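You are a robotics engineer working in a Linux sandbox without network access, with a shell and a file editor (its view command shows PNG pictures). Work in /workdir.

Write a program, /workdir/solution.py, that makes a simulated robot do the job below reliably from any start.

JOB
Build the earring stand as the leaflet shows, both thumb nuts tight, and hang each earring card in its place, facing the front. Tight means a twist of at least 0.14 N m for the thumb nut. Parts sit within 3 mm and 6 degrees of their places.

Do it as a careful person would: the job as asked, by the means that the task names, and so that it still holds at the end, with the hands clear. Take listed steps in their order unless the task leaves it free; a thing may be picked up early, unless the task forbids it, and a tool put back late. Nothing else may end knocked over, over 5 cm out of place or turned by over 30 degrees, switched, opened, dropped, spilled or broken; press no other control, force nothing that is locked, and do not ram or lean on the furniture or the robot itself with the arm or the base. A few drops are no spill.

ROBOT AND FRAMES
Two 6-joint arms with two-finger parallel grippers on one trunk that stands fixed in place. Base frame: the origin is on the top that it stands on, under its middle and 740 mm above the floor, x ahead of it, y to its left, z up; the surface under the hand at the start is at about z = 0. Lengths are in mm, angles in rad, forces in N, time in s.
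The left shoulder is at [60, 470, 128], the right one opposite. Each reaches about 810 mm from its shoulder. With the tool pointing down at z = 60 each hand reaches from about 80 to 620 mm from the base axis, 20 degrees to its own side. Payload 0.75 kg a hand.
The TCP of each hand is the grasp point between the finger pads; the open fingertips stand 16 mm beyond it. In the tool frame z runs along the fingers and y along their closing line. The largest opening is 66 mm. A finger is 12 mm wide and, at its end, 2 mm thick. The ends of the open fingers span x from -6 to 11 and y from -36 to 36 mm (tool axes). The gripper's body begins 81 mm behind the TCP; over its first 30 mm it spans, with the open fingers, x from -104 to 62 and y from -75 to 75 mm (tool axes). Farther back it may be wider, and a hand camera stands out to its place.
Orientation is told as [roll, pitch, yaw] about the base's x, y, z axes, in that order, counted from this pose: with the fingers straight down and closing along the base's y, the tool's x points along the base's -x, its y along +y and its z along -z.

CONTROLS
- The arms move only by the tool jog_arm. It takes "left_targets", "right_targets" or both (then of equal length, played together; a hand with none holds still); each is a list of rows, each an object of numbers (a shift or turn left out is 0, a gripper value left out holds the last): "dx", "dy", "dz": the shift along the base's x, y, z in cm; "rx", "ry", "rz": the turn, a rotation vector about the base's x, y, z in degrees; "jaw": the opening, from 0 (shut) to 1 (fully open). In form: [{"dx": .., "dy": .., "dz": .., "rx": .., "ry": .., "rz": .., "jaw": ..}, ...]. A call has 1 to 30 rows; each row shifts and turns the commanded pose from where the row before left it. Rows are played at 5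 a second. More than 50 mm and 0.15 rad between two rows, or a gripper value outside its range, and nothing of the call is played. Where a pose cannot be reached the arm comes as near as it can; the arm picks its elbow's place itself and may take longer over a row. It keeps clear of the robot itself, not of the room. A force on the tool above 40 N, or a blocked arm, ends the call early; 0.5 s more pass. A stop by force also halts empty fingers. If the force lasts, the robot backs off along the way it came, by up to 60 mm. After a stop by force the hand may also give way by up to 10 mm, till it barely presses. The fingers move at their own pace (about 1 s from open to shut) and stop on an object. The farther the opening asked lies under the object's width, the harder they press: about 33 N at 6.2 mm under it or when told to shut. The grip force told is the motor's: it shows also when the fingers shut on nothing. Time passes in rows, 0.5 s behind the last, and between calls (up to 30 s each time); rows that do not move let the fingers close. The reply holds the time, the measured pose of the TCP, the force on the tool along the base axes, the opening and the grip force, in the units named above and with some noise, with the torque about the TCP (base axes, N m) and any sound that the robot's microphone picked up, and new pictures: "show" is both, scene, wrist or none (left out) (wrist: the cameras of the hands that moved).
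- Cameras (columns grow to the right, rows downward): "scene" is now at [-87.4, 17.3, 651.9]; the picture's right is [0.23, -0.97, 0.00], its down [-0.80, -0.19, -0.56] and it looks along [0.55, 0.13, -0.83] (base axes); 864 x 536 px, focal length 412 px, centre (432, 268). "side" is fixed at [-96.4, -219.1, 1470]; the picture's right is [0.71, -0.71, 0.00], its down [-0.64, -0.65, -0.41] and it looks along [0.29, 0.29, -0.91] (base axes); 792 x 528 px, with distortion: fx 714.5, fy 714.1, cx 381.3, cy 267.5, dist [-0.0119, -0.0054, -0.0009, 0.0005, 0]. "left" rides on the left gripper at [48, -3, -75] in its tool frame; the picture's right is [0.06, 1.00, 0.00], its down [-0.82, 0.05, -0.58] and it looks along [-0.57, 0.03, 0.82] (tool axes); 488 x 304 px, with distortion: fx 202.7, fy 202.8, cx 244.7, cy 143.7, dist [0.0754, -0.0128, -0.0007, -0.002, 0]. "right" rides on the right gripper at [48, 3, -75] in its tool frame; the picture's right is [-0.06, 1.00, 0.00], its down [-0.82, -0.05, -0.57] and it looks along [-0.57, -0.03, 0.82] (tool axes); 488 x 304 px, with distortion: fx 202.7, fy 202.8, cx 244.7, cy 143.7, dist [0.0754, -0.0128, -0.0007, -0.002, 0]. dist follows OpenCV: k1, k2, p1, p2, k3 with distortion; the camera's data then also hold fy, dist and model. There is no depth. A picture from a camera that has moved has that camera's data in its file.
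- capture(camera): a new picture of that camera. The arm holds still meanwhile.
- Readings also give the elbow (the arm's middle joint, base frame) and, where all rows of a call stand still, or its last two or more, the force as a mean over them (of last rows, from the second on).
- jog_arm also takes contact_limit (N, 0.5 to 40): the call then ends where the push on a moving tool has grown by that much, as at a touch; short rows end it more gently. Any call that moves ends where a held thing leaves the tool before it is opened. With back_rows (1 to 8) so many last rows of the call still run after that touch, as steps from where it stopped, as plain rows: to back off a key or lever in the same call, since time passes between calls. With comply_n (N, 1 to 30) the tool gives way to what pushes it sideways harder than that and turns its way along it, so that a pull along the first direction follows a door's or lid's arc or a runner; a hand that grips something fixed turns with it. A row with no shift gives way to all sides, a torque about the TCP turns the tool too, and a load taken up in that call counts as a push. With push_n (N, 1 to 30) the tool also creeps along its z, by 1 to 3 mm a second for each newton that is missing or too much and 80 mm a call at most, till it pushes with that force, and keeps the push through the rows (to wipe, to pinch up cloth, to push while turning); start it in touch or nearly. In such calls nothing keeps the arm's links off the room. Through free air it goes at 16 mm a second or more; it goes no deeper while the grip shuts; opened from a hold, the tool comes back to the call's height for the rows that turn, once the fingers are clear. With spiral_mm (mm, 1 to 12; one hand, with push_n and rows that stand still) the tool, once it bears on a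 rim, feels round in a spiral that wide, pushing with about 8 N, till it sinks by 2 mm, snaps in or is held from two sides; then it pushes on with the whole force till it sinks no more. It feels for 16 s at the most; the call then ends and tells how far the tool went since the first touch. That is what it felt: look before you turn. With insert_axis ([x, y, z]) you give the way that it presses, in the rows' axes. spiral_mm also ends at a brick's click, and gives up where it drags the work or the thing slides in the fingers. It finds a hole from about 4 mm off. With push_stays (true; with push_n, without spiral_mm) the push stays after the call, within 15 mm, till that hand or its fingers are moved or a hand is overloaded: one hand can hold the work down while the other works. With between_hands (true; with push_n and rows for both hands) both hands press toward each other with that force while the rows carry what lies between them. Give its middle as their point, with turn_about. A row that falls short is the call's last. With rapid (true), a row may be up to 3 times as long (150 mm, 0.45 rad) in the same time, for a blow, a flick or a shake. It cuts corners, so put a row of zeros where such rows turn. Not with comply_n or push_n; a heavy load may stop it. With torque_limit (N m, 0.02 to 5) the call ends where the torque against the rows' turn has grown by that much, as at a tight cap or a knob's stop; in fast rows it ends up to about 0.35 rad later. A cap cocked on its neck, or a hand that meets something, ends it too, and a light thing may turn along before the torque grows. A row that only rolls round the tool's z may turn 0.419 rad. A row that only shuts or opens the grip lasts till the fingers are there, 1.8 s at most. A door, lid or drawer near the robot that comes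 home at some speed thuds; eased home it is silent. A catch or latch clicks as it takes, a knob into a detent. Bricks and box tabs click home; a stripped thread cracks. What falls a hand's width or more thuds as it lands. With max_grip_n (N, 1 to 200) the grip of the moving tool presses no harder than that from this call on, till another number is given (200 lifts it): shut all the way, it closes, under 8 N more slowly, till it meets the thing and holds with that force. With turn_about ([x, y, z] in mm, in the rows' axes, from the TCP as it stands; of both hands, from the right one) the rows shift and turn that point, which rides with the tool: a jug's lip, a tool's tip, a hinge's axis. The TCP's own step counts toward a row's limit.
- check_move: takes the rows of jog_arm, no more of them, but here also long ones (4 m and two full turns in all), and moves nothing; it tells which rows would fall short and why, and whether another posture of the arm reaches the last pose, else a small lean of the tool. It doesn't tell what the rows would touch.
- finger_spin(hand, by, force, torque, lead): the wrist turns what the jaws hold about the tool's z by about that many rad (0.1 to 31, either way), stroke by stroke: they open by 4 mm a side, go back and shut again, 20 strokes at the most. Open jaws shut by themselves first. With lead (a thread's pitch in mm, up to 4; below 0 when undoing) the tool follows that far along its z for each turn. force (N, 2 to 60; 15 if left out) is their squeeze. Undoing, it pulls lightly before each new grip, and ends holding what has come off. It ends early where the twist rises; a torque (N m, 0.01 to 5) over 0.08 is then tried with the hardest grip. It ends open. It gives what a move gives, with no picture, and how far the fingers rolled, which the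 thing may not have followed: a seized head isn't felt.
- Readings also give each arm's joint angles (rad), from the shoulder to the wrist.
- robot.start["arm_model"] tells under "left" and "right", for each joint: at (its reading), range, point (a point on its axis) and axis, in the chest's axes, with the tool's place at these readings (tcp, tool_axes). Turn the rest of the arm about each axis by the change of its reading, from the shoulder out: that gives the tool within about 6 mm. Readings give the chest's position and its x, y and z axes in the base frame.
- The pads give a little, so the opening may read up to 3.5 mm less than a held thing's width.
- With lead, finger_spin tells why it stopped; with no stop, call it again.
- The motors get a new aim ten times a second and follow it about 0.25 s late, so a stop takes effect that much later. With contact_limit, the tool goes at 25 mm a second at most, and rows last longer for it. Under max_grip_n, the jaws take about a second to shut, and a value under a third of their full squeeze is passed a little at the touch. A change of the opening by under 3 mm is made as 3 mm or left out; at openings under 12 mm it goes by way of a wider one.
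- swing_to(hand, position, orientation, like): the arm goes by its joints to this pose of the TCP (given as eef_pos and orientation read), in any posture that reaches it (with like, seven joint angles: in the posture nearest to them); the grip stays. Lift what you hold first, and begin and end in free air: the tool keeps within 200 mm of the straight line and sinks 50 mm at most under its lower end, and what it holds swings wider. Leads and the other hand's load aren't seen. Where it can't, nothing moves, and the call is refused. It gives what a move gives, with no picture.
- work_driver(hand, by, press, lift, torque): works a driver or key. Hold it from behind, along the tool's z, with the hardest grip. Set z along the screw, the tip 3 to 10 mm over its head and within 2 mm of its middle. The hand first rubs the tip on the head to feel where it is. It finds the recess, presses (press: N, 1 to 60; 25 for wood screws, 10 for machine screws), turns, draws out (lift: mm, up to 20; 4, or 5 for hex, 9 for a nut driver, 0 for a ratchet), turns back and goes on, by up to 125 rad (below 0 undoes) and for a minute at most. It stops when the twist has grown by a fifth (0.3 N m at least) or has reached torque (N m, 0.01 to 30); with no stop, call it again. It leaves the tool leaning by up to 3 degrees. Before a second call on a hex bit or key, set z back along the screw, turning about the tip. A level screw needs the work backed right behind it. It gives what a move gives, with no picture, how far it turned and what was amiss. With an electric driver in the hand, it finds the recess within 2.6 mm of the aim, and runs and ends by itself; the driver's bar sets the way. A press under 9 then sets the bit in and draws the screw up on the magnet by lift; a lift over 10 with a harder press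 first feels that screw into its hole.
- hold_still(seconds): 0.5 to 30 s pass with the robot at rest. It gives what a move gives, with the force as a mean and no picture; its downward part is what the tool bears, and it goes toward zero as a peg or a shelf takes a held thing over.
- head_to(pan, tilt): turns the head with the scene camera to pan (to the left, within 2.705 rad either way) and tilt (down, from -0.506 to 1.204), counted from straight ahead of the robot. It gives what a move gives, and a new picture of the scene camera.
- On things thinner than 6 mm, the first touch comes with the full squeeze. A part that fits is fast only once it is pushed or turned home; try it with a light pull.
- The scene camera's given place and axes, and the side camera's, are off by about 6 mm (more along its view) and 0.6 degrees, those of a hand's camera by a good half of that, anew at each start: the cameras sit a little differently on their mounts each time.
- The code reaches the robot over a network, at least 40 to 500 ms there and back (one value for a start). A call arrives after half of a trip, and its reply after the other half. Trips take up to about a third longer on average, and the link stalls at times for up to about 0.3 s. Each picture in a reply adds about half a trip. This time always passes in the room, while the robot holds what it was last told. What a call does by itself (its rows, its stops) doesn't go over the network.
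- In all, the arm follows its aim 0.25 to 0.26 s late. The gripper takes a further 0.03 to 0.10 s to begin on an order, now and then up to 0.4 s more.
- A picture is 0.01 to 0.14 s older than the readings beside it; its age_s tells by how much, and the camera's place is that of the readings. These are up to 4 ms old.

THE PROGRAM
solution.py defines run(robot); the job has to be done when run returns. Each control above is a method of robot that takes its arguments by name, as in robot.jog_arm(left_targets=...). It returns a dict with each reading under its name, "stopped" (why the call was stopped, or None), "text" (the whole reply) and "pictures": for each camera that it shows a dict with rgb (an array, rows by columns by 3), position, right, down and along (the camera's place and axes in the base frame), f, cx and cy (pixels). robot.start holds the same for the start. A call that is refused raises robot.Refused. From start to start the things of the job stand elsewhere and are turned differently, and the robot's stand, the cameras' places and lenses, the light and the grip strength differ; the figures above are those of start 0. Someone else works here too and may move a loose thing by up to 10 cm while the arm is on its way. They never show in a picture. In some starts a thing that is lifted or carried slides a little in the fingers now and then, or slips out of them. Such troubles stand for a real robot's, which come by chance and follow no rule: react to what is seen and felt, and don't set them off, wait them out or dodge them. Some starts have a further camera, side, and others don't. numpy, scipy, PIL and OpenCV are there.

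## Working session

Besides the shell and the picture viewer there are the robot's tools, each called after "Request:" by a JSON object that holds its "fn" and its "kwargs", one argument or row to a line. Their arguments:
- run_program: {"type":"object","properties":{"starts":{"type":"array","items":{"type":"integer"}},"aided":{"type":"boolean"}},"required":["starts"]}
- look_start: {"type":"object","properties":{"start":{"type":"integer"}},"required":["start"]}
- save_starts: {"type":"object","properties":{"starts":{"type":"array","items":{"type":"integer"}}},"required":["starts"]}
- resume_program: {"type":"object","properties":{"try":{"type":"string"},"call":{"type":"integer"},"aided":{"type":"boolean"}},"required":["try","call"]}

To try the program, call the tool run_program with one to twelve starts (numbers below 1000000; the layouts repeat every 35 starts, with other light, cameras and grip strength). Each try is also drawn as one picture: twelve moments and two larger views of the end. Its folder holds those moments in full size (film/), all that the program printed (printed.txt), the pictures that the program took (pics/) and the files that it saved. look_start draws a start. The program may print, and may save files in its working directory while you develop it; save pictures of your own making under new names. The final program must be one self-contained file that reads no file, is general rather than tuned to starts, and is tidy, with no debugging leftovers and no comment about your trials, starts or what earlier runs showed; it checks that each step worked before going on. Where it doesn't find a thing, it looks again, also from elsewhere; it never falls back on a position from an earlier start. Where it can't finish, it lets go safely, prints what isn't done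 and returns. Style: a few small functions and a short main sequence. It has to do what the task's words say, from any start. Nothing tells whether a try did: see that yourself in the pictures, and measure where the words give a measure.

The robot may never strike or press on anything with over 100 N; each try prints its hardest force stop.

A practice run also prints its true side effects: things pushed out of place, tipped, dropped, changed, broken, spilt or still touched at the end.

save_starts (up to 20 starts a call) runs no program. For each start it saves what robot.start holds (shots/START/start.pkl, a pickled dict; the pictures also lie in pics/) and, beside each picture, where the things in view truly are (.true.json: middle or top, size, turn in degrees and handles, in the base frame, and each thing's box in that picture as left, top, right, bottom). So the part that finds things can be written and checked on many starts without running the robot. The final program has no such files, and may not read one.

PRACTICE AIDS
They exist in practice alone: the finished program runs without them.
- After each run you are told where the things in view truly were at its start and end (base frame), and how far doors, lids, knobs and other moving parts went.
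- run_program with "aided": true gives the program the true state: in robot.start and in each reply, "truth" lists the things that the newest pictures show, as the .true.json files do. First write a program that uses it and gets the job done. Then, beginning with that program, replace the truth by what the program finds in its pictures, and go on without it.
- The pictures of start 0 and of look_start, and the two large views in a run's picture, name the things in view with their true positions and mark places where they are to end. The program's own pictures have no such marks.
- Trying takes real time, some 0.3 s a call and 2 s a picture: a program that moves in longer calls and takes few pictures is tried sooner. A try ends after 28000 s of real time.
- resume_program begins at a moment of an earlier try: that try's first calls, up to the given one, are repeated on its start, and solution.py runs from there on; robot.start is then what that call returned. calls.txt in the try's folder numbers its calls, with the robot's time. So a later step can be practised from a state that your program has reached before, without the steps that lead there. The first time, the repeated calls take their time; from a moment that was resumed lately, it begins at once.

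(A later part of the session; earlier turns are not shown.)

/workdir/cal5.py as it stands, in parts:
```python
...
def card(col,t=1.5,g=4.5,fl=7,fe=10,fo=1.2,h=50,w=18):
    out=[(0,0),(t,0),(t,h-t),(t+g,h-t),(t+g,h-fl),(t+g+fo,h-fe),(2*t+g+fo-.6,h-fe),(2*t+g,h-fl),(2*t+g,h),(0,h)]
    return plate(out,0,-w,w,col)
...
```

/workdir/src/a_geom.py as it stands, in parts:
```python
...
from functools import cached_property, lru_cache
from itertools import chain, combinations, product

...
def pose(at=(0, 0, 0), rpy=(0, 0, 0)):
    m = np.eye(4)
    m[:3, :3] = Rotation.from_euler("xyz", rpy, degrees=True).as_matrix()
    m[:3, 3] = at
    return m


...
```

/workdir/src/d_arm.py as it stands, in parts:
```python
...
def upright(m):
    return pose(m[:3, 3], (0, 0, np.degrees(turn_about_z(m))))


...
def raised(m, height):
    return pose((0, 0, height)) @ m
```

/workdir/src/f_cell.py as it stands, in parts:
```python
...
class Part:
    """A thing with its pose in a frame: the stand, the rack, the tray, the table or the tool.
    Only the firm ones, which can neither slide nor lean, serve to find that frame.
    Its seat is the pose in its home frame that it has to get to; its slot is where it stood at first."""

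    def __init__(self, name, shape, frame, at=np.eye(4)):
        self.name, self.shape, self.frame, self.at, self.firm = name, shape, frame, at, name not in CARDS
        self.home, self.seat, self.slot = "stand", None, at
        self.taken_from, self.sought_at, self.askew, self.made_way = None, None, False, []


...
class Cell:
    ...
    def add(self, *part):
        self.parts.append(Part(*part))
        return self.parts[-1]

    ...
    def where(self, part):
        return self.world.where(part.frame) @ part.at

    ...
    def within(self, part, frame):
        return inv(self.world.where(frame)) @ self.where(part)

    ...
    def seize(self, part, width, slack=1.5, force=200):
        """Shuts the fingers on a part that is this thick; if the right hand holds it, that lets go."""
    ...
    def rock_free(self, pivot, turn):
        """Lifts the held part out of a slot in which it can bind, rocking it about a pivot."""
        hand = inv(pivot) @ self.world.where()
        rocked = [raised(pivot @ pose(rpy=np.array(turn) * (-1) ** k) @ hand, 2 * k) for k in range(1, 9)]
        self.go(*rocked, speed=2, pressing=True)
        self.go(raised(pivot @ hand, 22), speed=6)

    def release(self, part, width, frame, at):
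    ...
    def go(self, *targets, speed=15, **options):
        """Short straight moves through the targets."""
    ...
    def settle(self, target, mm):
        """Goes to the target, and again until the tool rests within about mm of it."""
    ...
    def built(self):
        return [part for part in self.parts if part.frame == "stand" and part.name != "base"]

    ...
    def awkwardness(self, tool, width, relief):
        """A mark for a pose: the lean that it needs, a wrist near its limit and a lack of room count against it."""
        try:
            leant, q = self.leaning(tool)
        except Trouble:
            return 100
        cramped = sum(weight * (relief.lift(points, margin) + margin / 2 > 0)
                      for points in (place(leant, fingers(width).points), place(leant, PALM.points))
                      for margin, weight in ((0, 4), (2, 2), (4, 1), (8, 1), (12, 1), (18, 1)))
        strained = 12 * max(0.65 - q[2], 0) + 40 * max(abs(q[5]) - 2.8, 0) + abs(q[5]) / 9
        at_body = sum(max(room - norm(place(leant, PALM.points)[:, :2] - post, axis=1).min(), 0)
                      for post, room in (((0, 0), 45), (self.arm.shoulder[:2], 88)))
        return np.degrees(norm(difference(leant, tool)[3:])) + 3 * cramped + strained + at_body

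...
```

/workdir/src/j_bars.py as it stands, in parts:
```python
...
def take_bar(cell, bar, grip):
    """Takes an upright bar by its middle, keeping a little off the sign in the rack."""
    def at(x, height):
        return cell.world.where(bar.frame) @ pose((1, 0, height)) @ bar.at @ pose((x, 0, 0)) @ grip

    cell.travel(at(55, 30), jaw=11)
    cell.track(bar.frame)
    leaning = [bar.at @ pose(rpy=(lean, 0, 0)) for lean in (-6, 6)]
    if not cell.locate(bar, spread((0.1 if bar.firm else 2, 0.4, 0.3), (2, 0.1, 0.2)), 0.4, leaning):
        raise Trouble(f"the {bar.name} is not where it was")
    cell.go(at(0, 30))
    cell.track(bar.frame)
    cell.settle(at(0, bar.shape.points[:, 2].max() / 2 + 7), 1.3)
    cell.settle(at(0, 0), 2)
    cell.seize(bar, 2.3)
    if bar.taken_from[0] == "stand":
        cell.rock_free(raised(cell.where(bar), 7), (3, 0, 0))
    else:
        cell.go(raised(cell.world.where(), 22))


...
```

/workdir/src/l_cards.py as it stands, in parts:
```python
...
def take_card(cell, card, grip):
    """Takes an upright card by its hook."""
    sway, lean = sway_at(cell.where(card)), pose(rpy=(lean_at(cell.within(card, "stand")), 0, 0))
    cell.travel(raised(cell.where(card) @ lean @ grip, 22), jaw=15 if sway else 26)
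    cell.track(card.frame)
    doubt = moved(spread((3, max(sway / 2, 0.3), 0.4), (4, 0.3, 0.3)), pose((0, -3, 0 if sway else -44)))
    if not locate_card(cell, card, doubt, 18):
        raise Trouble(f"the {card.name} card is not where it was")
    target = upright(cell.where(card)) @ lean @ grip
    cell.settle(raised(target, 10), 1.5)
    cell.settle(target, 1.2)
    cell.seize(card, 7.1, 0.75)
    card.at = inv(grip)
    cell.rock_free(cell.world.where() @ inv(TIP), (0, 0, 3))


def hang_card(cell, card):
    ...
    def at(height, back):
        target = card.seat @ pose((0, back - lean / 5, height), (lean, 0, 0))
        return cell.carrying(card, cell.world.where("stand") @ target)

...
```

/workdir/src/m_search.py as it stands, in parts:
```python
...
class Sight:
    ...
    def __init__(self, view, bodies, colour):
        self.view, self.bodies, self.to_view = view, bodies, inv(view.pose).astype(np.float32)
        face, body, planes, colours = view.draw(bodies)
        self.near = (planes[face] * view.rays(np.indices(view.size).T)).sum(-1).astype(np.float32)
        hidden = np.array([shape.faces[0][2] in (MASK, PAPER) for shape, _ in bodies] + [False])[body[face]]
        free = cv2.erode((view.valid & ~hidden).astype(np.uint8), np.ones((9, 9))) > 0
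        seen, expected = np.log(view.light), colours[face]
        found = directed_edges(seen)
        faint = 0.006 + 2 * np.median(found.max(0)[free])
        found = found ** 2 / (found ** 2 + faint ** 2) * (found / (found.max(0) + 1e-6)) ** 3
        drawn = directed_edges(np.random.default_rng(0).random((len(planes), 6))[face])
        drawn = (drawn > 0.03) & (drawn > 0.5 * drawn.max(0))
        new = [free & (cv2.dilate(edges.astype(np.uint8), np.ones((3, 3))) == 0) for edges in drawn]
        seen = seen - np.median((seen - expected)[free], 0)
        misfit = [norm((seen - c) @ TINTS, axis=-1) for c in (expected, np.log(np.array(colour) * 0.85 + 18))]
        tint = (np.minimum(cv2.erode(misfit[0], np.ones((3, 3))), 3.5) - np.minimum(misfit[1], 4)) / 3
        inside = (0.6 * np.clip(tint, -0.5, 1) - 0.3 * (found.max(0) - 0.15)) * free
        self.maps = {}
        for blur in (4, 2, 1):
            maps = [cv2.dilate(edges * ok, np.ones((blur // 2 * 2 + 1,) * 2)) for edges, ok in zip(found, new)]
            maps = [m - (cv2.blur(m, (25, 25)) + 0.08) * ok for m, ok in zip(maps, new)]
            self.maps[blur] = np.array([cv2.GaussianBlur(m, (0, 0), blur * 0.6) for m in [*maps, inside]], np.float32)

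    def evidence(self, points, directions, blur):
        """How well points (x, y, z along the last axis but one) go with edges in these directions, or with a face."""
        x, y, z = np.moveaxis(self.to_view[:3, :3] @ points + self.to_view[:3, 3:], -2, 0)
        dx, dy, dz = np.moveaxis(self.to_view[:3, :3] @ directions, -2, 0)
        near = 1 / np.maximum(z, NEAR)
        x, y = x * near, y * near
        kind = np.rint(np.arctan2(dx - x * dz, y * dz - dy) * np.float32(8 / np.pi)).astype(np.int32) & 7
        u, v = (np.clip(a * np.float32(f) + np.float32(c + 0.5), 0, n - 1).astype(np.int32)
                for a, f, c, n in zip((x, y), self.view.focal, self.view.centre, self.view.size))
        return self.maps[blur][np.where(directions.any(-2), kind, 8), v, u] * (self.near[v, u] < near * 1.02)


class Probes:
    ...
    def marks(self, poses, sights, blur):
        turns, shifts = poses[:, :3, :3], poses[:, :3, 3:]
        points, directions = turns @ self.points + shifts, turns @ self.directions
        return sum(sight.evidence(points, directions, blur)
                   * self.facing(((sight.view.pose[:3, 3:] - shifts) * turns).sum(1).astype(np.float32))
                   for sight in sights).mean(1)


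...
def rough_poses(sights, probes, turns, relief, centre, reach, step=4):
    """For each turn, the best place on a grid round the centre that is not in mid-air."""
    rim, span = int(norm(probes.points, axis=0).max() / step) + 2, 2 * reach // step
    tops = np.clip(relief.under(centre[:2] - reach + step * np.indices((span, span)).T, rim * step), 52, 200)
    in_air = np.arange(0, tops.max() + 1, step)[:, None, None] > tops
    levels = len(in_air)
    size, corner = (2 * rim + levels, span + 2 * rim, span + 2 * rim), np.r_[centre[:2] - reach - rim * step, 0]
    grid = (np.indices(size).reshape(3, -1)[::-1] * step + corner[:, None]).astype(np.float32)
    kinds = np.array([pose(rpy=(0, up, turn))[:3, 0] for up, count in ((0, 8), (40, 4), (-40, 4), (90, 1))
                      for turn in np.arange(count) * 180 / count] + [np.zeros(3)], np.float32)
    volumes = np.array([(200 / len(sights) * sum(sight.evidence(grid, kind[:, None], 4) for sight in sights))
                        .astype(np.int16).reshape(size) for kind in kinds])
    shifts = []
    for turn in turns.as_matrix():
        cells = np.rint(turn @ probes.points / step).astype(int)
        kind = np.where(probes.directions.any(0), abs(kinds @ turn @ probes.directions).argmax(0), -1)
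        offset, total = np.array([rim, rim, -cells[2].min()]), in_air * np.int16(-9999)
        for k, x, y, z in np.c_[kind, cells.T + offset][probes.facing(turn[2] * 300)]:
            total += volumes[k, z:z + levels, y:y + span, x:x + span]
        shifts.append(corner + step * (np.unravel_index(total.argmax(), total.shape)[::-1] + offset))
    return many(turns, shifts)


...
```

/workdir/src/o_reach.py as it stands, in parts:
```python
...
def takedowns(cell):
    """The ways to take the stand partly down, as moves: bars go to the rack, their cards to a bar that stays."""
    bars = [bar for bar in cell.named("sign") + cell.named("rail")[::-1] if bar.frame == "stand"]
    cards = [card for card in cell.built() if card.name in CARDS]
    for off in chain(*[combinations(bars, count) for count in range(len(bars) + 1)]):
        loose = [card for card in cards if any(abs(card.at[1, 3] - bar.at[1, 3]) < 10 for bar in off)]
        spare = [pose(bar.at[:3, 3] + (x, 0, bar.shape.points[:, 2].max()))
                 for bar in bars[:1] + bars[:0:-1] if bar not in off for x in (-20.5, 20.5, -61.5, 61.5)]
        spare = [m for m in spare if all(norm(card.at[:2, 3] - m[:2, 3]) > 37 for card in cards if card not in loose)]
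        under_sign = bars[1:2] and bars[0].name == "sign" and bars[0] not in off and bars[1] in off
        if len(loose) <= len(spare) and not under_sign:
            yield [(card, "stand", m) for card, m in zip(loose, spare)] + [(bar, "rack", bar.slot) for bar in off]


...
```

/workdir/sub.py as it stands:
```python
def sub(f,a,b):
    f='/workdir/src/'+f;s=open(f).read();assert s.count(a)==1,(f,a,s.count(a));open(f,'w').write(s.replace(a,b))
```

```bash
cd /workdir && cat src/n_vise.py src/g_survey.py src/k_tray.py
```

```text
# ---------------------------------------------------------------- standing a fallen part up again
# The left hand picks it up as it lies. The right hand, held level like a vise, takes it over and rolls it upright.

LEVEL = hand_at((0, 0, 0), 0, -90)
VISE = pose((220, 45, 245), (0, 0, 73)) @ LEVEL
WRIST = Shape((PALM + box(-30, 30, -40, 40, -81, -32, MASK) + box(-60, 60, -75, 75, -260, -90, MASK)).faces)
CLAMPS = {  # where the vise can take it
    "rail": [pose((-84, 0, 12)) @ LEVEL, HALF_TURN @ pose((-84, 0, 12)) @ LEVEL],
    "sign": [pose((-84, 0, 23)) @ LEVEL, HALF_TURN @ pose((-84, 0, 23)) @ LEVEL],
    "side": [pose((0, 72, 45), (0, 0, -90)) @ LEVEL],
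    **dict.fromkeys(CARDS, [pose((0, -3.15, z), (0, 0, yaw)) @ pose((-8, 0, 0)) @ LEVEL
                            for z in (-42, -24) for yaw in (0, 180)])}


def passing(part, hold, width):
    """How the vise best takes a part that is held so: a mark, the clamp and the vise's roll."""
    left, rolls, ways = KDTree(place(hold, hand_points(width + 12))), range(-170, 171, 5), []
    for k, clamp in enumerate(CLAMPS[part.name]):
        gap = left.query(place(clamp, hand_points(24)[::2]), distance_upper_bound=11)[0].min()
        leans = [tilt(VISE @ pose(rpy=(0, 0, roll)) @ inv(clamp) @ hold @ DOWN) for roll in rolls]
        ways.append((5 * max(11 - gap, 0) + min(leans) / 2 + k / 10, clamp, rolls[np.argmin(leans)]))
    return min(ways, key=mark_of)


def note_vise(cell):
    vise, right = cell.named("vise")[0], cell.right
    vise.shape, vise.at = fingers(right.width, RUBBER) + WRIST, inv(VISE) @ right.chain(right.q)[0]
    return vise


def bring_vise(cell, roll):
    right, sense = cell.right, np.copysign(1, roll)
    right.grip(24)
    right.swing(VISE @ pose(rpy=(0, 0, 90 * sense)), np.array([1.2, 0, 2.2, 0, -0.6, 1.6 * sense]))
    right.send(right.roll(np.radians(roll), 8))
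    return note_vise(cell)


def vise_is_out(cell):
    return cell.right.q[4] < 0


def park_vise(cell):
    right = cell.right
    if vise_is_out(cell):
        right.grip(40)
        right.follow(right.paced([right.posture(right.chain(right.q)[0] @ pose((0, 0, -45)), right.q)], 15))
        right.swing(pose(PARKED) @ DOWN, None)
        note_vise(cell)


def spot_vise(cell, vise):
    """Finds the right hand's fingers roughly; they may be some centimetres to the side of where they are read."""
    cell.look()
    view, others = cell.picture(), cell.bodies([part for part in cell.parts if part is not vise])
    fits = [Fit(view, vise.shape, inv(view.pose) @ VISE @ pose(shift) @ vise.at, spread(6, 3), others)
            for shift in product((-12, 0, 12), range(-40, 41, 8), (-8, 8))]
    cell.world.put("vise", view.pose @ max(fits, key=lambda fit: fit.share).pose @ inv(vise.at), 9, 3)


def find_vise(cell, roll):
    """Sees where the right hand's fingers truly are when it is held out."""
    cell.travel(pose(MIDAIR) @ DOWN)
    vise, point = bring_vise(cell, roll), VISE[:3, 3]
    cell.world.put("vise", VISE, 0, 0)
    for k, azimuths in enumerate(((-30, -45, -60), (-160, -145, -130), (-20, -35, -50))):
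        views = [looking_at(point, 180, azimuth, up, 20) for azimuth in azimuths for up in (35, 45)]
        cell.travel(cell.easiest(views, 66, [0, 2, 1, 3, 2, 4]), jaw=None if cell.held() else 66)
        if k == 0:
            spot_vise(cell, vise)
        cell.track("vise")
        point = cell.world.where("vise")[:3, 3]
    cell.travel(pose(MIDAIR) @ DOWN)
    park_vise(cell)


def pass_to_vise(cell, part):
    """Puts the held part into the vise, which rolls it upright."""
    cell.look()
    cell.locate_held(part, 0.4, 98)
    width, right = cell.arm.width, cell.right
    _, clamp, roll = passing(part, inv(part.at), width)

    def at(out, vise):
        return cell.carrying(part, cell.world.where("vise") @ vise @ pose((0, 0, out)) @ inv(clamp))

    cell.travel(at(70, pose(rpy=(0, 0, roll))))
    cell.look()
    cell.locate_held(part)
    vise = bring_vise(cell, roll)
    cell.settle(at(25, vise.at), 2)
    cell.settle(at(0, vise.at), 1.5)
    right.grip(0)
    if not 0.5 < right.width < 9:
        right.grip(24)
        cell.go(at(70, vise.at))
        raise Trouble(f"the right hand does not get hold of the {part.name}")
    cell.release(part, width + 12, "stray", np.eye(4))
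    cell.world.put("stray", cell.world.where("vise") @ inv(clamp), 3, 4)
    cell.go(cell.world.where() @ pose((0, 0, -40)))
    cell.travel(pose((330, 300, 330)) @ DOWN, jaw=66)
    right.send(right.roll(0, 5))
    cell.world.put("stray", cell.where(note_vise(cell)) @ inv(clamp), 3, 4)
    if look_closely(cell, part, []) < 0.6:
        raise Trouble(f"the {part.name} is not in the right hand")


def set_down(cell, part, pitches=(0,)):
    """Puts the held part on a free spot of the table, as upright as these pitches of the hand allow."""
    relief, spots = cell.relief(), np.array(list(product(range(180, 400, 10), range(-20, 400, 10), [0])), float)
    spot = spots[sum(relief.under(spots, margin) > 0 for margin in range(10, 140, 10)).argmin()]
    hand = min((hand_at((0, 0, 0), 0, pitch) for pitch in pitches), key=lambda hand: tilt(hand @ part.at))
    hand = raised(hand, -place(hand @ part.at, part.shape.points)[:, 2].min())
    target = cell.easiest([pose(spot, (0, 0, yaw)) @ hand for yaw in range(0, 360, 20)], 40)
    cell.travel(raised(target, 15))
    cell.settle(raised(target, 8), 1.5)
    cell.go(raised(target, -1.5), speed=4, pressing=True)
    cell.release(part, cell.arm.width + 16, "table", target @ part.at)
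    cell.go(raised(cell.world.where(), 30))
# ---------------------------------------------------------------- finding things

TRAY_ROWS = [("black", "cream", "teal"), ("cream", "pink", "black"), ("black", "teal", "pink")]
ASIDE, PARKED = (200, 640, 270), (330, -450, 240)  # where the left and the right hand are out of the way
MIDAIR = (300, 300, 300)  # where the left hand waits while the right one moves


def tray_slot(column, row):
    return pose((56 * (column - 1), 56 * (row - 1), 6), (-4, 0, 0)) @ pose((0, 3.15, 48.4))


def list_parts(cell):
    cell.add("base", BASE, "stand")
    cell.add("rack", RACK, "rack")
    cell.add("tray", TRAY, "tray")
    for x in (0, -40):
        cell.add("side", SIDE, "rack", pose((x, -2, 16)))
    for x in (114, 88, 62):
        cell.add("rail", RAIL, "rack", pose((x, -8, 22), (0, 0, 90)))
    cell.add("sign", SIGN, "rack", pose((36, -8, 22), (0, 0, 90)))
    for row, colours in enumerate(TRAY_ROWS):
        for column, colour in enumerate(colours):
            cell.add(colour, CARDS[colour], "tray", tray_slot(column, row))


def clear_view(arm, position):
    """Takes a hand up and out of the head camera's way."""
    arm.follow(arm.paced([arm.q - (0, 0.15, 0, 0, -0.15, 0), arm.posture(pose(position) @ DOWN)], 38), jaw=66)


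def head_view(cell, pan):
    reply = cell.robot.head_to(pan=pan, tilt=0.98)
    cell.arm.read(reply)
    return View(reply["pictures"]["scene"])


def shape_of(cell, frame):
    return sum((part.shape.at(part.at) for part in cell.parts if part.frame == frame), Shape())


def seen_from(cell, view, but=None):
    return [(part.shape, inv(view.pose) @ cell.where(part)) for part in cell.parts
            if part.frame != but and part.frame in ("table", *cell.world.origins)]


def looking_at(point, distance, azimuth, elevation, aside=15):
    """The tool's pose from which the hand camera sees a point, so many degrees aside from the fingers' direction."""
    ray = pose(rpy=(0, elevation, azimuth))[:3, 0]
    tool = pose(rpy=(0, elevation + aside - 90, azimuth)) @ DOWN
    return pose(point - ray * distance - tool[:3, :3] @ CAMERA[:3, 3]) @ tool


def spot(cell, frame, centre):
    """Finds the stand, the rack or the tray with the head camera, turning the head and seeking wider if need be."""
    for pan, reach in ((0.35, 190), (0.1, 260), (0.6, 260)):
        view = head_view(cell, pan)
        m = find(view, shape_of(cell, frame), pose(centre), reach, range(0, 360, 20), seen_from(cell, view, frame))
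        if m is not None:
            return cell.world.put(frame, m, 8, 1.5)
    raise Trouble(f"the {frame} is not to be seen")


def overlook(cell):
    """Looks over the stand from three sides, which also shows the errors of the arm's readings."""
    empty = not cell.held()
    for azimuth, jaw in ((0, 66), (50, 35), (-70, 66)):
        view = looking_at(cell.world.where("stand")[:3, 3], 250, azimuth, 72)
        cell.travel(*cell.cleared([view], 66), jaw=jaw if empty else None)
        cell.look(*["tool"] * empty, *World.FLAT)


def look_round(cell):
    """Takes the hand out of the way and looks whether the stand, the rack or the tray has been moved."""
    cell.travel(pose((260, 480, 320) if cell.held() else ASIDE) @ DOWN)
    view = head_view(cell, 0.35)
    for frame in World.FLAT:
        known = cell.world.where(frame)
        m = find(view, shape_of(cell, frame), known, 130, range(-40, 41, 20), seen_from(cell, view, frame))
        if m is not None and norm(to_vec(inv(known) @ m) / (22, 22, 99, 1, 1, 0.1)) > 1:
            cell.world.put(frame, m, 8, 1.5)
            cell.travel(*cell.cleared([looking_at(m[:3, 3], 250, np.degrees(cell.arm.bearing(m[:3, 3])), 65)]))
            cell.look(frame)
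    overlook(cell)


def survey(cell):
    list_parts(cell)
    clear_view(cell.right, PARKED)
    clear_view(cell.arm, ASIDE)
    for frame, centre in (("stand", (320, 200, 0)), ("rack", (350, 470, 0)), ("tray", (400, 0, 0))):
        spot(cell, frame, centre)
    view = head_view(cell, 0.35)
    others = seen_from(cell, view)
    maps = edge_maps(view, others)
    for m in candidates(view, maps, NUT_FAR, pose((270, 60, 0)), 180, [0])[:2]:
        cell.add("nut", NUT, "table", m)
    m = candidates(view, maps, LEAFLET, pose((500, 200, 0), (0, 0, -90)), 130, [0])[0]
    fit = Fit(view, LEAFLET, inv(view.pose) @ m, spread((10, 15, 2), (5, 0.3, 3)), others)
    cell.add("leaflet", LEAFLET, "table", view.pose @ fit.pose)
    cell.world.put("vise", VISE, 0, 0)
    cell.add("vise", WRIST, "vise")
    note_vise(cell)
    overlook(cell)
# ---------------------------------------------------------------- the tray of cards

MAST = np.r_[np.insert(circle(0, 0, 60), 2, 20, 1), np.insert(circle(0, 0, 30), 2, 300, 1)]
CARD_REACH = 570


def tray_room(cell, places, hand):
    """For each place: the free room round the tray, and round a square of half-width hand above it."""
    others = [place(cell.where(part), part.shape.points[::9]) for part in cell.parts if part.frame != "tray"]
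    points = np.concatenate([MAST, *others])
    gaps = abs((points[:, :2] - places[:, None]) @ cell.world.where("tray")[:2, :2]).max(-1)
    return (gaps - np.interp(points[:, 2], (60, 115), (80, hand))).min(-1)


def tray_shift(cell):
    """The straight pull, about along the tray, after which the cards are best in reach with room for the hand."""
    tray, pulls = cell.world.where("tray"), []
    corners = np.array(rectangle(-56, 56, -56, 56)) @ tray[:2, :2].T - cell.arm.shoulder[:2]
    for angle in range(-21, 22, 3):
        places = place(tray @ pose(rpy=(0, 0, angle)), [(0, -k, 0) for k in range(0, 330, 10)])[:, :2]
        room = np.minimum(tray_room(cell, places, 95), places[:, 1] + 70)
        tolls = np.cumsum(1 + 10 * (np.maximum(25 - room, 0) / 19) ** 3)
        beyond = np.maximum(norm(places[:, None] + corners, axis=-1).max(-1) - CARD_REACH, 0)
        marks = tolls + beyond + 1.5 * np.maximum(15 - tray_room(cell, places, 130), 0) + abs(angle) / 3
        pulls.append((marks.min(), places[marks.argmin()]))
    return place(inv(tray), (*min(pulls, key=mark_of)[1], 0))


def slide_tray(cell, start, end, jaw, shift, turn=0):
    """Lowers the fingers to the start and takes the tray along to the end, both in the tray's frame."""
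    cell.travel(raised(cell.world.where("tray") @ start, 50), jaw=jaw)
    cell.track("tray")
    tray = cell.world.where("tray")
    cell.settle(raised(tray @ start, 42), 2)
    cell.go(tray @ start)
    cell.go(tray @ end, speed=28, pressing=True)
    cell.world.put("tray", tray @ pose(shift, (0, 0, turn)), 6, 5)
    backed = pose(-13 * tray[:3, :3] @ unit(shift)) @ cell.world.where()
    cell.go(backed, raised(backed, 45))
    middle = cell.world.where("tray")[:3, 3]
    azimuth = np.degrees(np.arctan2(*(middle - cell.arm.shoulder)[1::-1]))
    views = [looking_at(middle, 230, azimuth + aside, 65) for aside in (0, 30, -30)]
    cell.travel(cell.easiest(views, 66), jaw=66)
    cell.track("tray")


def fetch_tray(cell):
    """Draws the tray into reach, a fingertip behind the foot of a card in its near row; notes where it has stood."""
    relief = cell.relief([part for part in cell.parts if part.frame == "tray"])
    for _ in range(4):
        tray, shift = cell.world.where("tray"), tray_shift(cell)
        if norm(shift) < 25:
            return
        places = [tray @ pose(share * shift) for share in np.linspace(0, 1, 6)]
        grips = [(hand_at((0, -54, 23), yaw, pitch), abs(pitch) / 4)
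                 for yaw in (0, 180) for pitch in (0, -8, 8, -16, 16)]
        grip = min(grips, key=lambda g: g[1] + max(cell.awkwardness(m @ g[0], 28, relief) for m in places))[0]
        cell.tray_trail.append(tray)
        turn = np.degrees(np.arctan2(shift[0], -shift[1])) * (1 - np.exp(-norm(shift) / 120))
        slide_tray(cell, grip, pose(shift, (0, 0, turn)) @ pose((0, -19, 0)) @ grip, 28, shift, turn)
    raise Trouble("the tray does not come nearer")


def return_tray(cell):
    """Pushes the tray back by its near edge the way it came; the hand leans away from the mast at first."""
    for _ in range(12):
        if not cell.tray_trail:
            return
        shift = (inv(cell.world.where("tray")) @ cell.tray_trail[-1])[:3, 3]
        if shift[1] < 25:
            cell.tray_trail.pop()
            continue
        slant = np.clip(shift[0] / shift[1], -0.45, 0.45)
        shift[0] = slant * shift[1]
        slide_tray(cell, hand_at((-80 * slant, -100, 10), 90, 12), hand_at(shift + (-80 * slant, -86, 10), 90, -8),
                   66, shift)
    raise Trouble("the tray does not go back")
```

```bash
cd /workdir && cat t92.py t93.py t91.py; cat devcell.py | head -150; cat exp_vise.py; cat sol.sh
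```

```text
"offline: wide search on saved views; t92.py RUN:START:N ..."
from dev import *
import dev
SH={'base':BASE,'rack':RACK,'tray':TRAY,'side':SIDE,'rail':RAIL,'sign':SIGN,'nut':NUT,'leaflet':LEAFLET,'vise':WRIST,**CARDS}
def view(png,valid,f,c,m):
    v=View.__new__(View);v.rgb=cv2.imdecode(png,1) if np.ndim(png)<3 else png;v.valid,v.focal,v.centre,v.pose=valid,f,c,m;v.size=np.array(v.rgb.shape[1::-1]);v.light=v.rgb.astype(np.float32)+18;return v
def case(key):
    r,s,n=key.split(':');return pickle.load(open('runs/%03d_start%s/search_%s.pkl'%(int(r),s,n),'rb'))
def sights(D,views):
    out=[]
    for V in views:
        v=view(*V);out.append(Sight(v,[(fingers(66),D['tool'])]+[(SH[n],inv(v.pose)@m) for n,f,m in D['parts']],SH[D['name']].faces[0][2]))
    return out
def reliefs(D):
    return [Relief([(SH[n],m) for n,f,m in D['parts'] if n in keep]) for keep in (('base','rack','tray'),set(SH)-{'vise'})]
if __name__=='__main__':
    for key in sys.argv[1:]:
        key,_,tr=key.partition('=');D=case(key);shape=SH[D['name']];true=case(':'.join(key.split(':')[:2]+[tr]))['m'] if tr else D['m'];S=sights(D,D['far'][:6]);t=time.time()
        G=likely_poses(shape,S,reliefs(D),D['centre'],180);t=time.time()-t
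        P=Probes(shape,180);mk=lambda m:P.marks(np.float32([m]),S,1)[0]
        R=[refined(shape,m,S) for m in G];d=[norm(place(m,shape.middle)-place(true,shape.middle)) for m in G];k=np.argmax([r[0] for r in R])
        print(key,'%.0fs'%t,'OK ' if d[k]<15 else 'BAD','true mark %.2f fit %.2f'%(mk(true),refined(shape,true,S)[0]),' | ',' '.join('%s%.2f/%.2f'%('*'*int(a<15),mk(m),r[0]) for a,m,r in list(zip(d,G,R))[:6]),flush=True)
"offline: scores and point counts of the close looks, right and wrong"
from t92 import *
out=[]
F=sorted(f for f in glob.glob('runs/*/search_*.pkl') if int(f[5:8])>=39)[int(sys.argv[1])::2]
for f in F:
    D=pickle.load(open(f,'rb'))
    if not D['near'] or not D['truth'] or D['name']=='nut': continue
    shape,m=SH[D['name']],D['m'];p=place(m,shape.middle);err=min(norm(p-t['centre']) for t in D['truth']);sc=[];w=[]
    for V in D['near']:
        v=view(*V);B=[(fingers(66),D['tool'])]+[(SH[n],inv(v.pose)@mm) for n,_,mm in D['parts']]
        ft=Fit(v,shape,inv(v.pose)@m,spread(1.5,1),B);sc.append(ft.share+likeness(v,shape,ft.pose,B));w.append(ft.count)
    deep=reliefs(D)[0].lift(place(m,shape.points))
    out.append((f[5:].replace('_start',':').replace('/search_',':')[:-4],D['name'],err,max(s for s,_ in D['found']),sum(w),len(w),deep))
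pickle.dump(out,open('/tmp/t93_%s.pkl'%sys.argv[1],'wb'))
"offline: coverage of inside-stand landings"
from dev import *
import collections
def load(d,k):
    n,c=pickle.load(open('%s/cp_%d.pkl'%(d,k),'rb'))
    for b,x in zip(c.named('rail')+c.named('sign'),(114,88,62,36)): b.slot=pose((x,-8,22),(0,0,90))
    for p in c.parts: p.home,p.made_way='stand',[]
    return c
import __main__
for n in ('Cell','Arm','World','Part','Shape'): setattr(__main__,n,globals()[n])
def landing(c,card,rng):
    S=c.world.where('stand')
    while 1:
        x,y,yaw=card.seat[0,3]+rng.normal()*12,card.seat[1,3]-18+rng.uniform(-28,28),rng.choice([0,180])+rng.normal()*30
        m=pose((x,y,0),(0,0,yaw))@pose(rpy=(rng.choice([85,-100]),0,0))@pose(-card.shape.middle)
        p=place(m,card.shape.points)
        if abs(p[:,0]).max()<81.5: return S@raised(m,16-p[:,2].min()),(round(x),round(y),round(yaw))
if __name__=='__main__':
    rng=np.random.default_rng(int(sys.argv[1]));D=[d for d in sorted(glob.glob('runs/04[68]_*')+glob.glob('runs/050_*')) if os.path.exists(d+'/cp_22.pkl')];N=collections.Counter()
    for i in range(int(sys.argv[2])):
        d,k=rng.choice(D),rng.choice([9,10,11,9,10,11,15,16,17,15,16,17,20,21,22]);c=load(d,k);part=steps(c)[k][2]
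        m,at=landing(c,part,rng);c.world.put('stray',m,2,2);part.frame,part.at='stray',np.eye(4);t=time.time();S=inv(c.world.where('stand'))
        try:
            moves,push,pick=best_plan(c,part);r=''.join('c' if p.name in CARDS else 'LMTS'[int(np.argmin([abs(p.at[1,3]-y) for y,_ in NOTCHES]))] for p,_,_ in moves)
            r+=' push %s'%(S[:3,:3]@(push[1]-push[0])[:3,3]).round()[:2].astype(int) if push else ' pick %d'%pick[1];N[len(moves),bool(push)]+=1
        except Trouble: r='NONE';N[r]+=1
        print(d[5:].replace('_start',':'),k,'yaw%.0f'%np.degrees(turn_about_z(c.world.where('stand'))),at,r,'%.0fs'%(time.time()-t),flush=True)
    print(N)
"development harness: logging, overlays, checkpoints"
import sys; sys.path.insert(0,'/workdir')
import dev,copy
from dev import *
from devrun import Rec
from exlib import aim
P=lambda t:pose(t['centre'][:2]+[0],(0,0,t['yaw']))
def log(*a):
    with open('log.txt','a') as f: print(*a,file=f)
def d6(m): v=to_vec(m);return np.r_[v[:3],np.degrees(v[3:])]
_look,_observe,_locate,_follow,_grip=Cell.look,Cell.observe,Cell.locate,Arm.follow,Arm.grip
def snap(c):
    W=c.world
    pickle.dump((c.robot.n,W.where('camera'),W.where(),c.arm.width,[(p.name,p.frame,c.where(p)) for p in c.parts]),open('states.pkl','ab'))
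def look(c,*frames):
    out=_look(c,*frames);snap(c);return out
def observe(c,frame,*a,**k):
    W=c.world;g=inv(W.where())@W.where(frame);r=_observe(c,frame,*a,**k);e=difference(inv(g),inv(W.where(frame))@W.where())
    log(c.robot.n,'  observe',frame,'%.2f'%r,-e[:3].round(1),-np.degrees(e[3:]).round(1));return r
def locate(c,part,*a,**k):
    g=part.at;r=_locate(c,part,*a,**k);log(c.robot.n,'  locate',part.name,part.frame,r,'%.2f/%d'%(dev.LAST.share,dev.LAST.count),d6(inv(g)@part.at).round(1));snap(c);return r
def follow(a,path,*b,**k):
    _follow(a,path,*b,**k)
    if len(path):
        e=difference(a.chain(a.q)[0],a.chain(path[-1])[0])
        log(a.robot.n,a.hand[0],'t%.0f'%a.reply['time'],'rows',len(path),a.chain(a.q)[0][:3,3].round(),'err',e[:3].round(1),np.degrees(e[3:]).round(1),'F',a.reply[a.hand+'_force'],'w',a.width,a.reply['stopped'] or '')
_send=Arm.send
def send(a,rows,**k):
    r=_send(a,rows,**k);t=[l for l in a.reply['text'].split('\n') if 'heard' in l]
    if t or not r or (rows and all(x.get('dx',0)==0 for x in rows) and sum(x.get('rz',0) for x in rows)<-1): log(a.robot.n,'send t%.0f'%a.reply['time'],'j6 %.0f twist %.2f'%(np.degrees(a.q[5]),a.twist()),a.width,(a.reply['stopped'] or '')[:75],*t)
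    return r
Arm.send=send
def grip(a,*b,**k):
    _grip(a,*b,**k);log(a.robot.n,'grip',b,a.width,a.reply[a.hand+'_finger_force'])
_fit=Fit.__init__
def fit(f,*a,**k): _fit(f,*a,**k);dev.LAST=f
Fit.__init__=fit
Cell.look,Cell.observe,Cell.locate,Arm.follow,Arm.grip=look,observe,locate,follow,grip
def checkpoint(c,tag,quiet=False):
    job=c.__dict__.pop('job',None);rb=c.robot;n=rb.n;c.robot=c.arm.robot=None;v,c.view=c.view,None
    if hasattr(c,'right'): c.right.robot=None
    pickle.dump((n,c),open('cp_%s.pkl'%tag,'wb'));c.robot=c.arm.robot=rb;c.view=v;c.job=job
    if hasattr(c,'right'): c.right.robot=rb
    if not quiet: print('checkpoint',tag,n)
def restore(robot,d,tag):
    n,c=pickle.load(open('/workdir/runs/%s/cp_%s.pkl'%(d,tag),'rb'));rb=Rec(robot,n);c.robot=c.arm.robot=rb
    W=c.world
    if len(W.x)==35:
        k=np.r_[:26,26,27,31,32,33,37,38,39,43];x,cov=np.zeros(56),np.zeros((56,56));W.origins={}
        for j,f in enumerate(W.FLAT):
            v=W.x[26+3*j:29+3*j];W.origins[f]=from_vec([v[0],v[1],0,0,0,v[2]]);T=np.eye(35);T[26+3*j:28+3*j,26+3*j:28+3*j]=W.origins[f][:2,:2].T;W.cov=T@W.cov@T.T
        x[:26]=W.x[:26];cov[np.ix_(k,k)]=W.cov;W.x,W.cov=x,cov
    if not hasattr(c,'right'):
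        rb.start={**pickle.load(open('/workdir/runs/%s/rec.pkl'%d,'rb'))[2],**rb.start};c.right=Arm(rb,'right')
        c.world.put('vise',VISE,0,0);c.add('vise',WRIST,'vise');note_vise(c)
        for p in c.parts: p.taken_from=p.sought_at=None
    if hasattr(c,'right'): c.right.robot=rb
    for p in c.parts: p.askew=getattr(p,'askew',False);p.firm=getattr(p,'firm',p.name not in CARDS and (p.name,p.frame)!=('sign','stand'))
    if not hasattr(c.parts[0],'home'):
        for p in c.parts: p.home,p.slot,p.made_way='stand',p.at,[]
        for b,x in zip(c.named('rail')+c.named('sign'),(114,88,62,36)): b.slot=pose((x,-8,22),(0,0,90))
    return c
TRAY_ORDER=(('black','cream','teal'),('cream','pink','black'),('black','teal','pink'))
slot=lambda i,j:pose((56*i,56*j,6),(-1.3,0,0))@pose((0,3.15,48.4))
def aided_cell(robot):
    rb=Rec(robot);c=Cell(rb);c.right=Arm(rb,'right');T=rb.start['truth']
    by=lambda n:[t for t in T if t['name']==n]
    c.world.put('stand',P(by('earring stand base')[0]),3,1)
    c.world.put('rack',P(min(by('stepped side'),key=lambda t:t['centre'][1])),3,1)
    cards=by('earring card');c.world.put('tray',pose([*np.mean([t['centre'][:2] for t in cards],0),0],(0,0,cards[0]['yaw']))@pose((0,-3,0)),3,1)
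    c.add('base',BASE,'stand');c.add('rack',RACK,'rack');c.add('tray',TRAY,'tray')
    for x in (0,-40): c.add('side',SIDE,'rack',pose((x,-2,16)))
    for x in (114,88,62): c.add('rail',RAIL,'rack',pose((x,-8,22),(0,0,90)))
    c.add('sign',SIGN,'rack',pose((36,-8,22),(0,0,90)))
    for j,r in enumerate(TRAY_ORDER):
        for i,k in enumerate(r): c.add(k,CARDS[k],'tray',slot(i-1,j-1))
    return c
def right_to(c,m,**k):
    a=c.right;a.follow(a.paced([a.posture(m)],35),**k)
def show(c,t,d,az,el):
    try: right_to(c,aim(t,d,az,el,18),show='wrist')
    except Trouble: log('unreachable show')
def calib(c):
    S=c.world.where('stand')
    c.travel(aim(S[:3,3],260,0,75,15));c.look('tool','stand','rack','tray')
    c.travel(aim(S[:3,3],230,60,70,15),jaw=35);c.look('tool','stand','rack')
    c.travel(aim(S[:3,3],240,-80,70,15),jaw=66);c.look('stand','tray')
def watch(rb):
    "logs true jumps of things between pictures (aided runs)"
    put=rb.put;last={}
    def put2(name,kw,r):
        put(name,kw,r)
        for t in r.get('truth') or []:
            if t['name']=='earring stand base':
                p=np.r_[t['centre'][:2],t['yaw']]
                if 'p' in last and norm(p-last['p'])>3: log(rb.n,'TRUE base moved',(p-last['p']).round())
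                last['p']=p
    rb.put=put2;return rb
NAMES={'side':'stepped side','rail':'card rail','sign':'stall sign',**{k:'earring card' for k in CARDS}}
def dump(c,part,far,near,found):
    T=[t for t in c.robot.last.get('truth') or [] if t['name']==NAMES.get(part.name)];m=c.where(part);p=c.middle(part)
    V=lambda S:[(cv2.imencode('.png',s.view.rgb)[1],s.view.valid,s.view.focal,s.view.centre,s.view.pose) for s in S]
    pickle.dump(dict(name=part.name,far=V(far),near=V(near),centre=part.sought_at,m=m,found=found,truth=T,tool=inv(c.world.where('camera'))@c.world.where(),parts=[(q.name,q.frame,c.where(q)) for q in c.parts if q is not part],right=c.right.width),open('search_%d.pkl'%c.robot.n,'wb'))
    t=min(T,key=lambda t:norm(p-t['centre'])) if T else None
    log(c.robot.n,'NEAR',part.name,len(near),[round(float(s),2) for s,_ in found],p.round(),'tilt %.0f'%tilt(m),'TRUE',t and ((p-t['centre']).round(),t['tilt']))
FOUND=[];_refined,_closely,_pick,_put=dev.refined,dev.look_closely,dev.pick_up,World.put
def refined(*a): r=_refined(*a);FOUND.append(r);return r
def look_closely(c,part,sights):
    n=len(sights);log(c.robot.n,'FAR',[round(float(s),2) for s,_ in FOUND]);FOUND.clear()
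    r=_closely(c,part,sights);dump(c,part,sights[:n],sights[n:],list(FOUND));FOUND.clear();return r
def pick_up(c,part,hold,width):
    log(c.robot.n,'HOLD',width,d6(hold@inv(TIP))[:3].round(),round(tilt(c.where(part)@hold@DOWN)),Room(c,part).mark(c.where(part)@hold,width+12),part.name!='nut' and passing(part,hold,width)[::2]);return _pick(c,part,hold,width)
def put(W,name,m,mm,deg):
    if name in W.FLAT and name in W.origins and mm==8: log(W.arm.robot.n,'MOVED',name,d6(inv(W.where(name))@m).round())
    return _put(W,name,m,mm,deg)
dev.refined,dev.look_closely,dev.pick_up,World.put=refined,look_closely,pick_up,put
_plan,_move=dev.best_plan,dev.move
def best_plan(c,part):
    S=inv(c.world.where('stand'));m=S@c.where(part);t=time.time();checkpoint(c,'plan%d'%c.robot.n,True)
    log(c.robot.n,'PLAN for',part.name,'at',place(m,part.shape.middle).round(),'z',m[:3,2].round(1),'y',m[:3,1].round(1))
    r=moves,stroke,pick=_plan(c,part)
    log(c.robot.n,'PLAN',[(p.name,round(p.at[1,3]),h,s[:3,3].round().tolist()) for p,h,s in moves],stroke and ('push',(S[:3,:3]@(stroke[1]-stroke[0])[:3,3]).round(),round(tilt(stroke[0]@DOWN))),pick and ('pick',pick[1]),'%.0fs'%(time.time()-t));return r
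def move(c,part,home,seat):
    log(c.robot.n,'MOVE',part.name,home,seat[:3,3].round());return _move(c,part,home,seat)
dev.best_plan,dev.move=best_plan,move
_lc=dev.locate_card
def locate_card(c,card,*a,**k):
    g=card.at;r=_lc(c,card,*a,**k);log(c.robot.n,'  card',card.name,card.frame,r,d6(inv(g)@card.at).round(1));snap(c);return r
dev.locate_card=locate_card
def main(robot,start=None,until=99,TRIES=5,ks=None,before=None):
    import traceback
    out=[]
    def say(*a):
        log(c.robot.n,*a)
        if a[0].startswith('Not done'): out.append(a[0])
        if a[0]=='Trouble:': out.append('%d:%s'%(k,str(a[1]).replace('a move was cut short: stopped in row','')[:44]))
    dev.print=say;dev.d6=d6;dev.TRIES=TRIES;k=0
    c=None
    try:
        if start:
            c=restore(robot,*start);watch(c.robot);k=start[1]
        else: c=Cell(watch(Rec(robot)));survey(c)
        S=c.job=steps(c)
        for k in ks or range(k,min(until,len(S))):
            log(c.robot.n,'STEP',k,S[k][1].__name__);checkpoint(c,k,quiet=True)
            if before: before(c,k)
            attempt(c,*S[k][1:])
        out.append('DONE')
    except (Trouble,Failure) as e: out.append('FAILED %d@%d'%(k,c.robot.n))
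    except Exception as e: log(traceback.format_exc());out.append('CRASH %d %r'%(k,e))
"dev: injected drops at the given steps, with recovery"
from devcell import *
import devcell,traceback
INJ={'on':None}
_travel=Cell.travel
def travel(c,target,jaw=None,**k):
    if INJ['on'] is not None and any(p.frame=='tool' for p in c.parts): INJ['now']=INJ['on'];INJ['on']=None
    return _travel(c,target,jaw,**k)
Cell.travel=travel
_fol=Arm.follow
def follow(a,path,*b,**k):
    if INJ.get('now') is not None:
        d=np.cumsum(norm(np.diff([a.chain(q)[0][:3,3] for q in [a.goal,*path]],axis=0),axis=1))
        j=min(int(np.searchsorted(d,INJ['now'])),len(path)-3);INJ['now']=None
        rows=a.rows(path[:j+4])+[{}]*3
        j=max(j-1,0);rows[j].update(opening(a.width+10));rows[min(j+5,len(rows)-1)].update(opening(0))
        a.send(rows+[{}]*4);a.goal=a.q
        raise Trouble('injected drop')
    return _fol(a,path,*b,**k)
Arm.follow=follow
def main(robot,plan):
    "plan: start -> (steps, {step: mm along the travel})"
    s=int(os.getcwd().split('start')[-1]);ks,drop=plan[s]
    def before(c,k):
        if isinstance(drop.get(k),tuple):
            card=c.job[k][2];seat,home=card.seat,(card.frame,card.at);x,y,z=drop[k]
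            card.seat=pose((x,y,z));attempt(c,fit_card,card);card.seat=seat;card.frame,card.at=home;card.sought_at=c.middle(card);log(c.robot.n,'HOOKED')
        else: INJ['on']=drop.get(k)
    devcell.main(robot,ks=ks,before=before,TRIES=4)
#!/bin/bash
# sol.sh "args of main" [module]
cat > /workdir/solution.py <<X
import sys; sys.path.insert(0,'/workdir')
from ${2:-devcell} import main
def run(robot): main(robot$1)
X
```

```bash
cd /workdir && cp -r src src_053 && cat > /tmp/e1.py <<'EOF'
import sys; sys.path.insert(0,'/workdir')
from sub import sub
# 1. rack slots
sub('g_survey.py','''ASIDE, PARKED =''','''RACK_SLOTS = [pose((x, -8, 22), (0, 0, 90)) for x in (36, 62, 88, 114)]  # the last is nearest to the stand
ASIDE, PARKED =''')
sub('g_survey.py','''    for x in (114, 88, 62):
        cell.add("rail", RAIL, "rack", pose((x, -8, 22), (0, 0, 90)))
    cell.add("sign", SIGN, "rack", pose((36, -8, 22), (0, 0, 90)))
''','''    for slot in RACK_SLOTS[:0:-1]:
        cell.add("rail", RAIL, "rack", slot)
    cell.add("sign", SIGN, "rack", RACK_SLOTS[0])
''')
sub('f_cell.py','''    Its seat is the pose in its home frame that it has to get to; its slot is where it stood at first."""''','''    Its seat is the pose in its home frame that it has to get to."""''')
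sub('f_cell.py','''self.home, self.seat, self.slot = "stand", None, at''','''self.home, self.seat, self.aim = "stand", None, 0''')
sub('o_reach.py','''    cards = [card for card in cell.built() if card.name in CARDS]
''','''    cards = [card for card in cell.built() if card.name in CARDS]
    slots = [m for m in RACK_SLOTS if all(p.frame != "rack" or abs(p.at - m)[0, 3] > 10 for p in cell.parts)]
''')
sub('o_reach.py','''            yield [(card, "stand", m) for card, m in zip(loose, spare)] + [(bar, "rack", bar.slot) for bar in off]''',
'''            yield [*zip(loose, repeat("stand"), spare), *zip(off, repeat("rack"), slots)]''')
sub('a_geom.py','from itertools import chain, combinations, product','from itertools import chain, combinations, product, repeat')
# 2. rock_free along the pivot's z
sub('f_cell.py','''        """Lifts the held part out of a slot in which it can bind, rocking it about a pivot."""
        hand = inv(pivot) @ self.world.where()
        rocked = [raised(pivot @ pose(rpy=np.array(turn) * (-1) ** k) @ hand, 2 * k) for k in range(1, 9)]
        self.go(*rocked, speed=2, pressing=True)
        self.go(raised(pivot @ hand, 22), speed=6)
''','''        """Draws the held part out of a slot in which it can bind, along a pivot's z axis and rocking about it."""
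        hand = inv(pivot) @ self.world.where()
        rocked = [pivot @ pose((0, 0, 2 * k), np.array(turn) * (-1) ** k) @ hand for k in range(1, 9)]
        self.go(*rocked, speed=2, pressing=True)
        self.go(pivot @ raised(hand, 22), speed=6)
''')
sub('j_bars.py','cell.rock_free(raised(cell.where(bar), 7), (3, 0, 0))','cell.rock_free(raised(upright(cell.where(bar)), 7), (3, 0, 0))')
sub('l_cards.py','''    target = upright(cell.where(card)) @ lean @ grip
    cell.settle(raised(target, 10), 1.5)
    cell.settle(target, 1.2)
    cell.seize(card, 7.1, 0.75)
    card.at = inv(grip)
    cell.rock_free(cell.world.where() @ inv(TIP), (0, 0, 3))
''','''    hook, missed = upright(cell.where(card)) @ lean, (inv(card.seat) @ cell.within(card, "stand"))[:3, 3]
    cell.settle(raised(hook @ grip, 10), 1.5)
    cell.settle(hook @ grip, 1.2)
    cell.seize(card, 7.1, 0.75)
    card.at, card.aim = inv(grip), card.aim - missed[0] / 2 if norm(missed / (4, 8, 3)) < 1 else 0
    cell.rock_free(hook, (0, 0, 3))
''')
sub('l_cards.py','target = card.seat @ pose((0, back - lean / 5, height), (lean, 0, 0))','target = card.seat @ pose((card.aim, back - lean / 5, height), (lean, 0, 0))')
# 4. set-down spots, own body
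sub('n_vise.py','''    spot = spots[sum(''','''    spots = spots[norm(spots - cell.arm.shoulder, axis=1) > 240]
    spot = spots[sum(''')
sub('f_cell.py','+ 3 * cramped + strained + at_body','+ 3 * (cramped + at_body) + strained')
# 5. memory
sub('m_search.py','''            self.maps[blur] = np.array([cv2.GaussianBlur(m, (0, 0), blur * 0.6) for m in [*maps, inside]], np.float32)
''','''            self.maps[blur] = np.int8([np.rint(120 * cv2.GaussianBlur(m, (0, 0), blur * 0.6)) for m in [*maps, inside]])
''')
sub('m_search.py','''        """How well points (x, y, z along the last axis but one) go with edges in these directions, or with a face."""''',
'''        """How well points (x, y, z along the last axis but one) go with edges in these directions or with a face,
        from -120 to 120."""''')
sub('m_search.py','''        return self.maps[blur][np.where(directions.any(-2), kind, 8), v, u] * (self.near[v, u] < near * 1.02)''',
'''        return self.maps[blur][np.where(directions.any(-2), kind, 8), v, u] * np.int16(self.near[v, u] < near * 1.02)''')
sub('m_search.py','''                   for sight in sights).mean(1)''','''                   for sight in sights).mean(1) / 120''')
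sub('m_search.py','''    volumes = np.array([(200 / len(sights) * sum(sight.evidence(grid, kind[:, None], 4) for sight in sights))
                        .astype(np.int16).reshape(size) for kind in kinds])
''','''    volumes = np.array([(2 * sum(sight.evidence(grid, kind[:, None], 4) for sight in sights) // len(sights))
                        .reshape(size) for kind in kinds])
''')
EOF
python3 /tmp/e1.py && grep -n "int16" src/m_search.py; python3 - <<'EOF'
import numpy as np
print(np.__version__, type(np.int16(np.array([True,False]))), np.int8([np.ones((2,2)),np.ones((2,2))]).shape)
EOF
```

```text
55:        return self.maps[blur][np.where(directions.any(-2), kind, 8), v, u] * np.int16(self.near[v, u] < near * 1.02)
113:        offset, total = np.array([rim, rim, -cells[2].min()]), in_air * np.int16(-9999)
2.3.5 <class 'numpy.ndarray'> (2, 2, 2)
```

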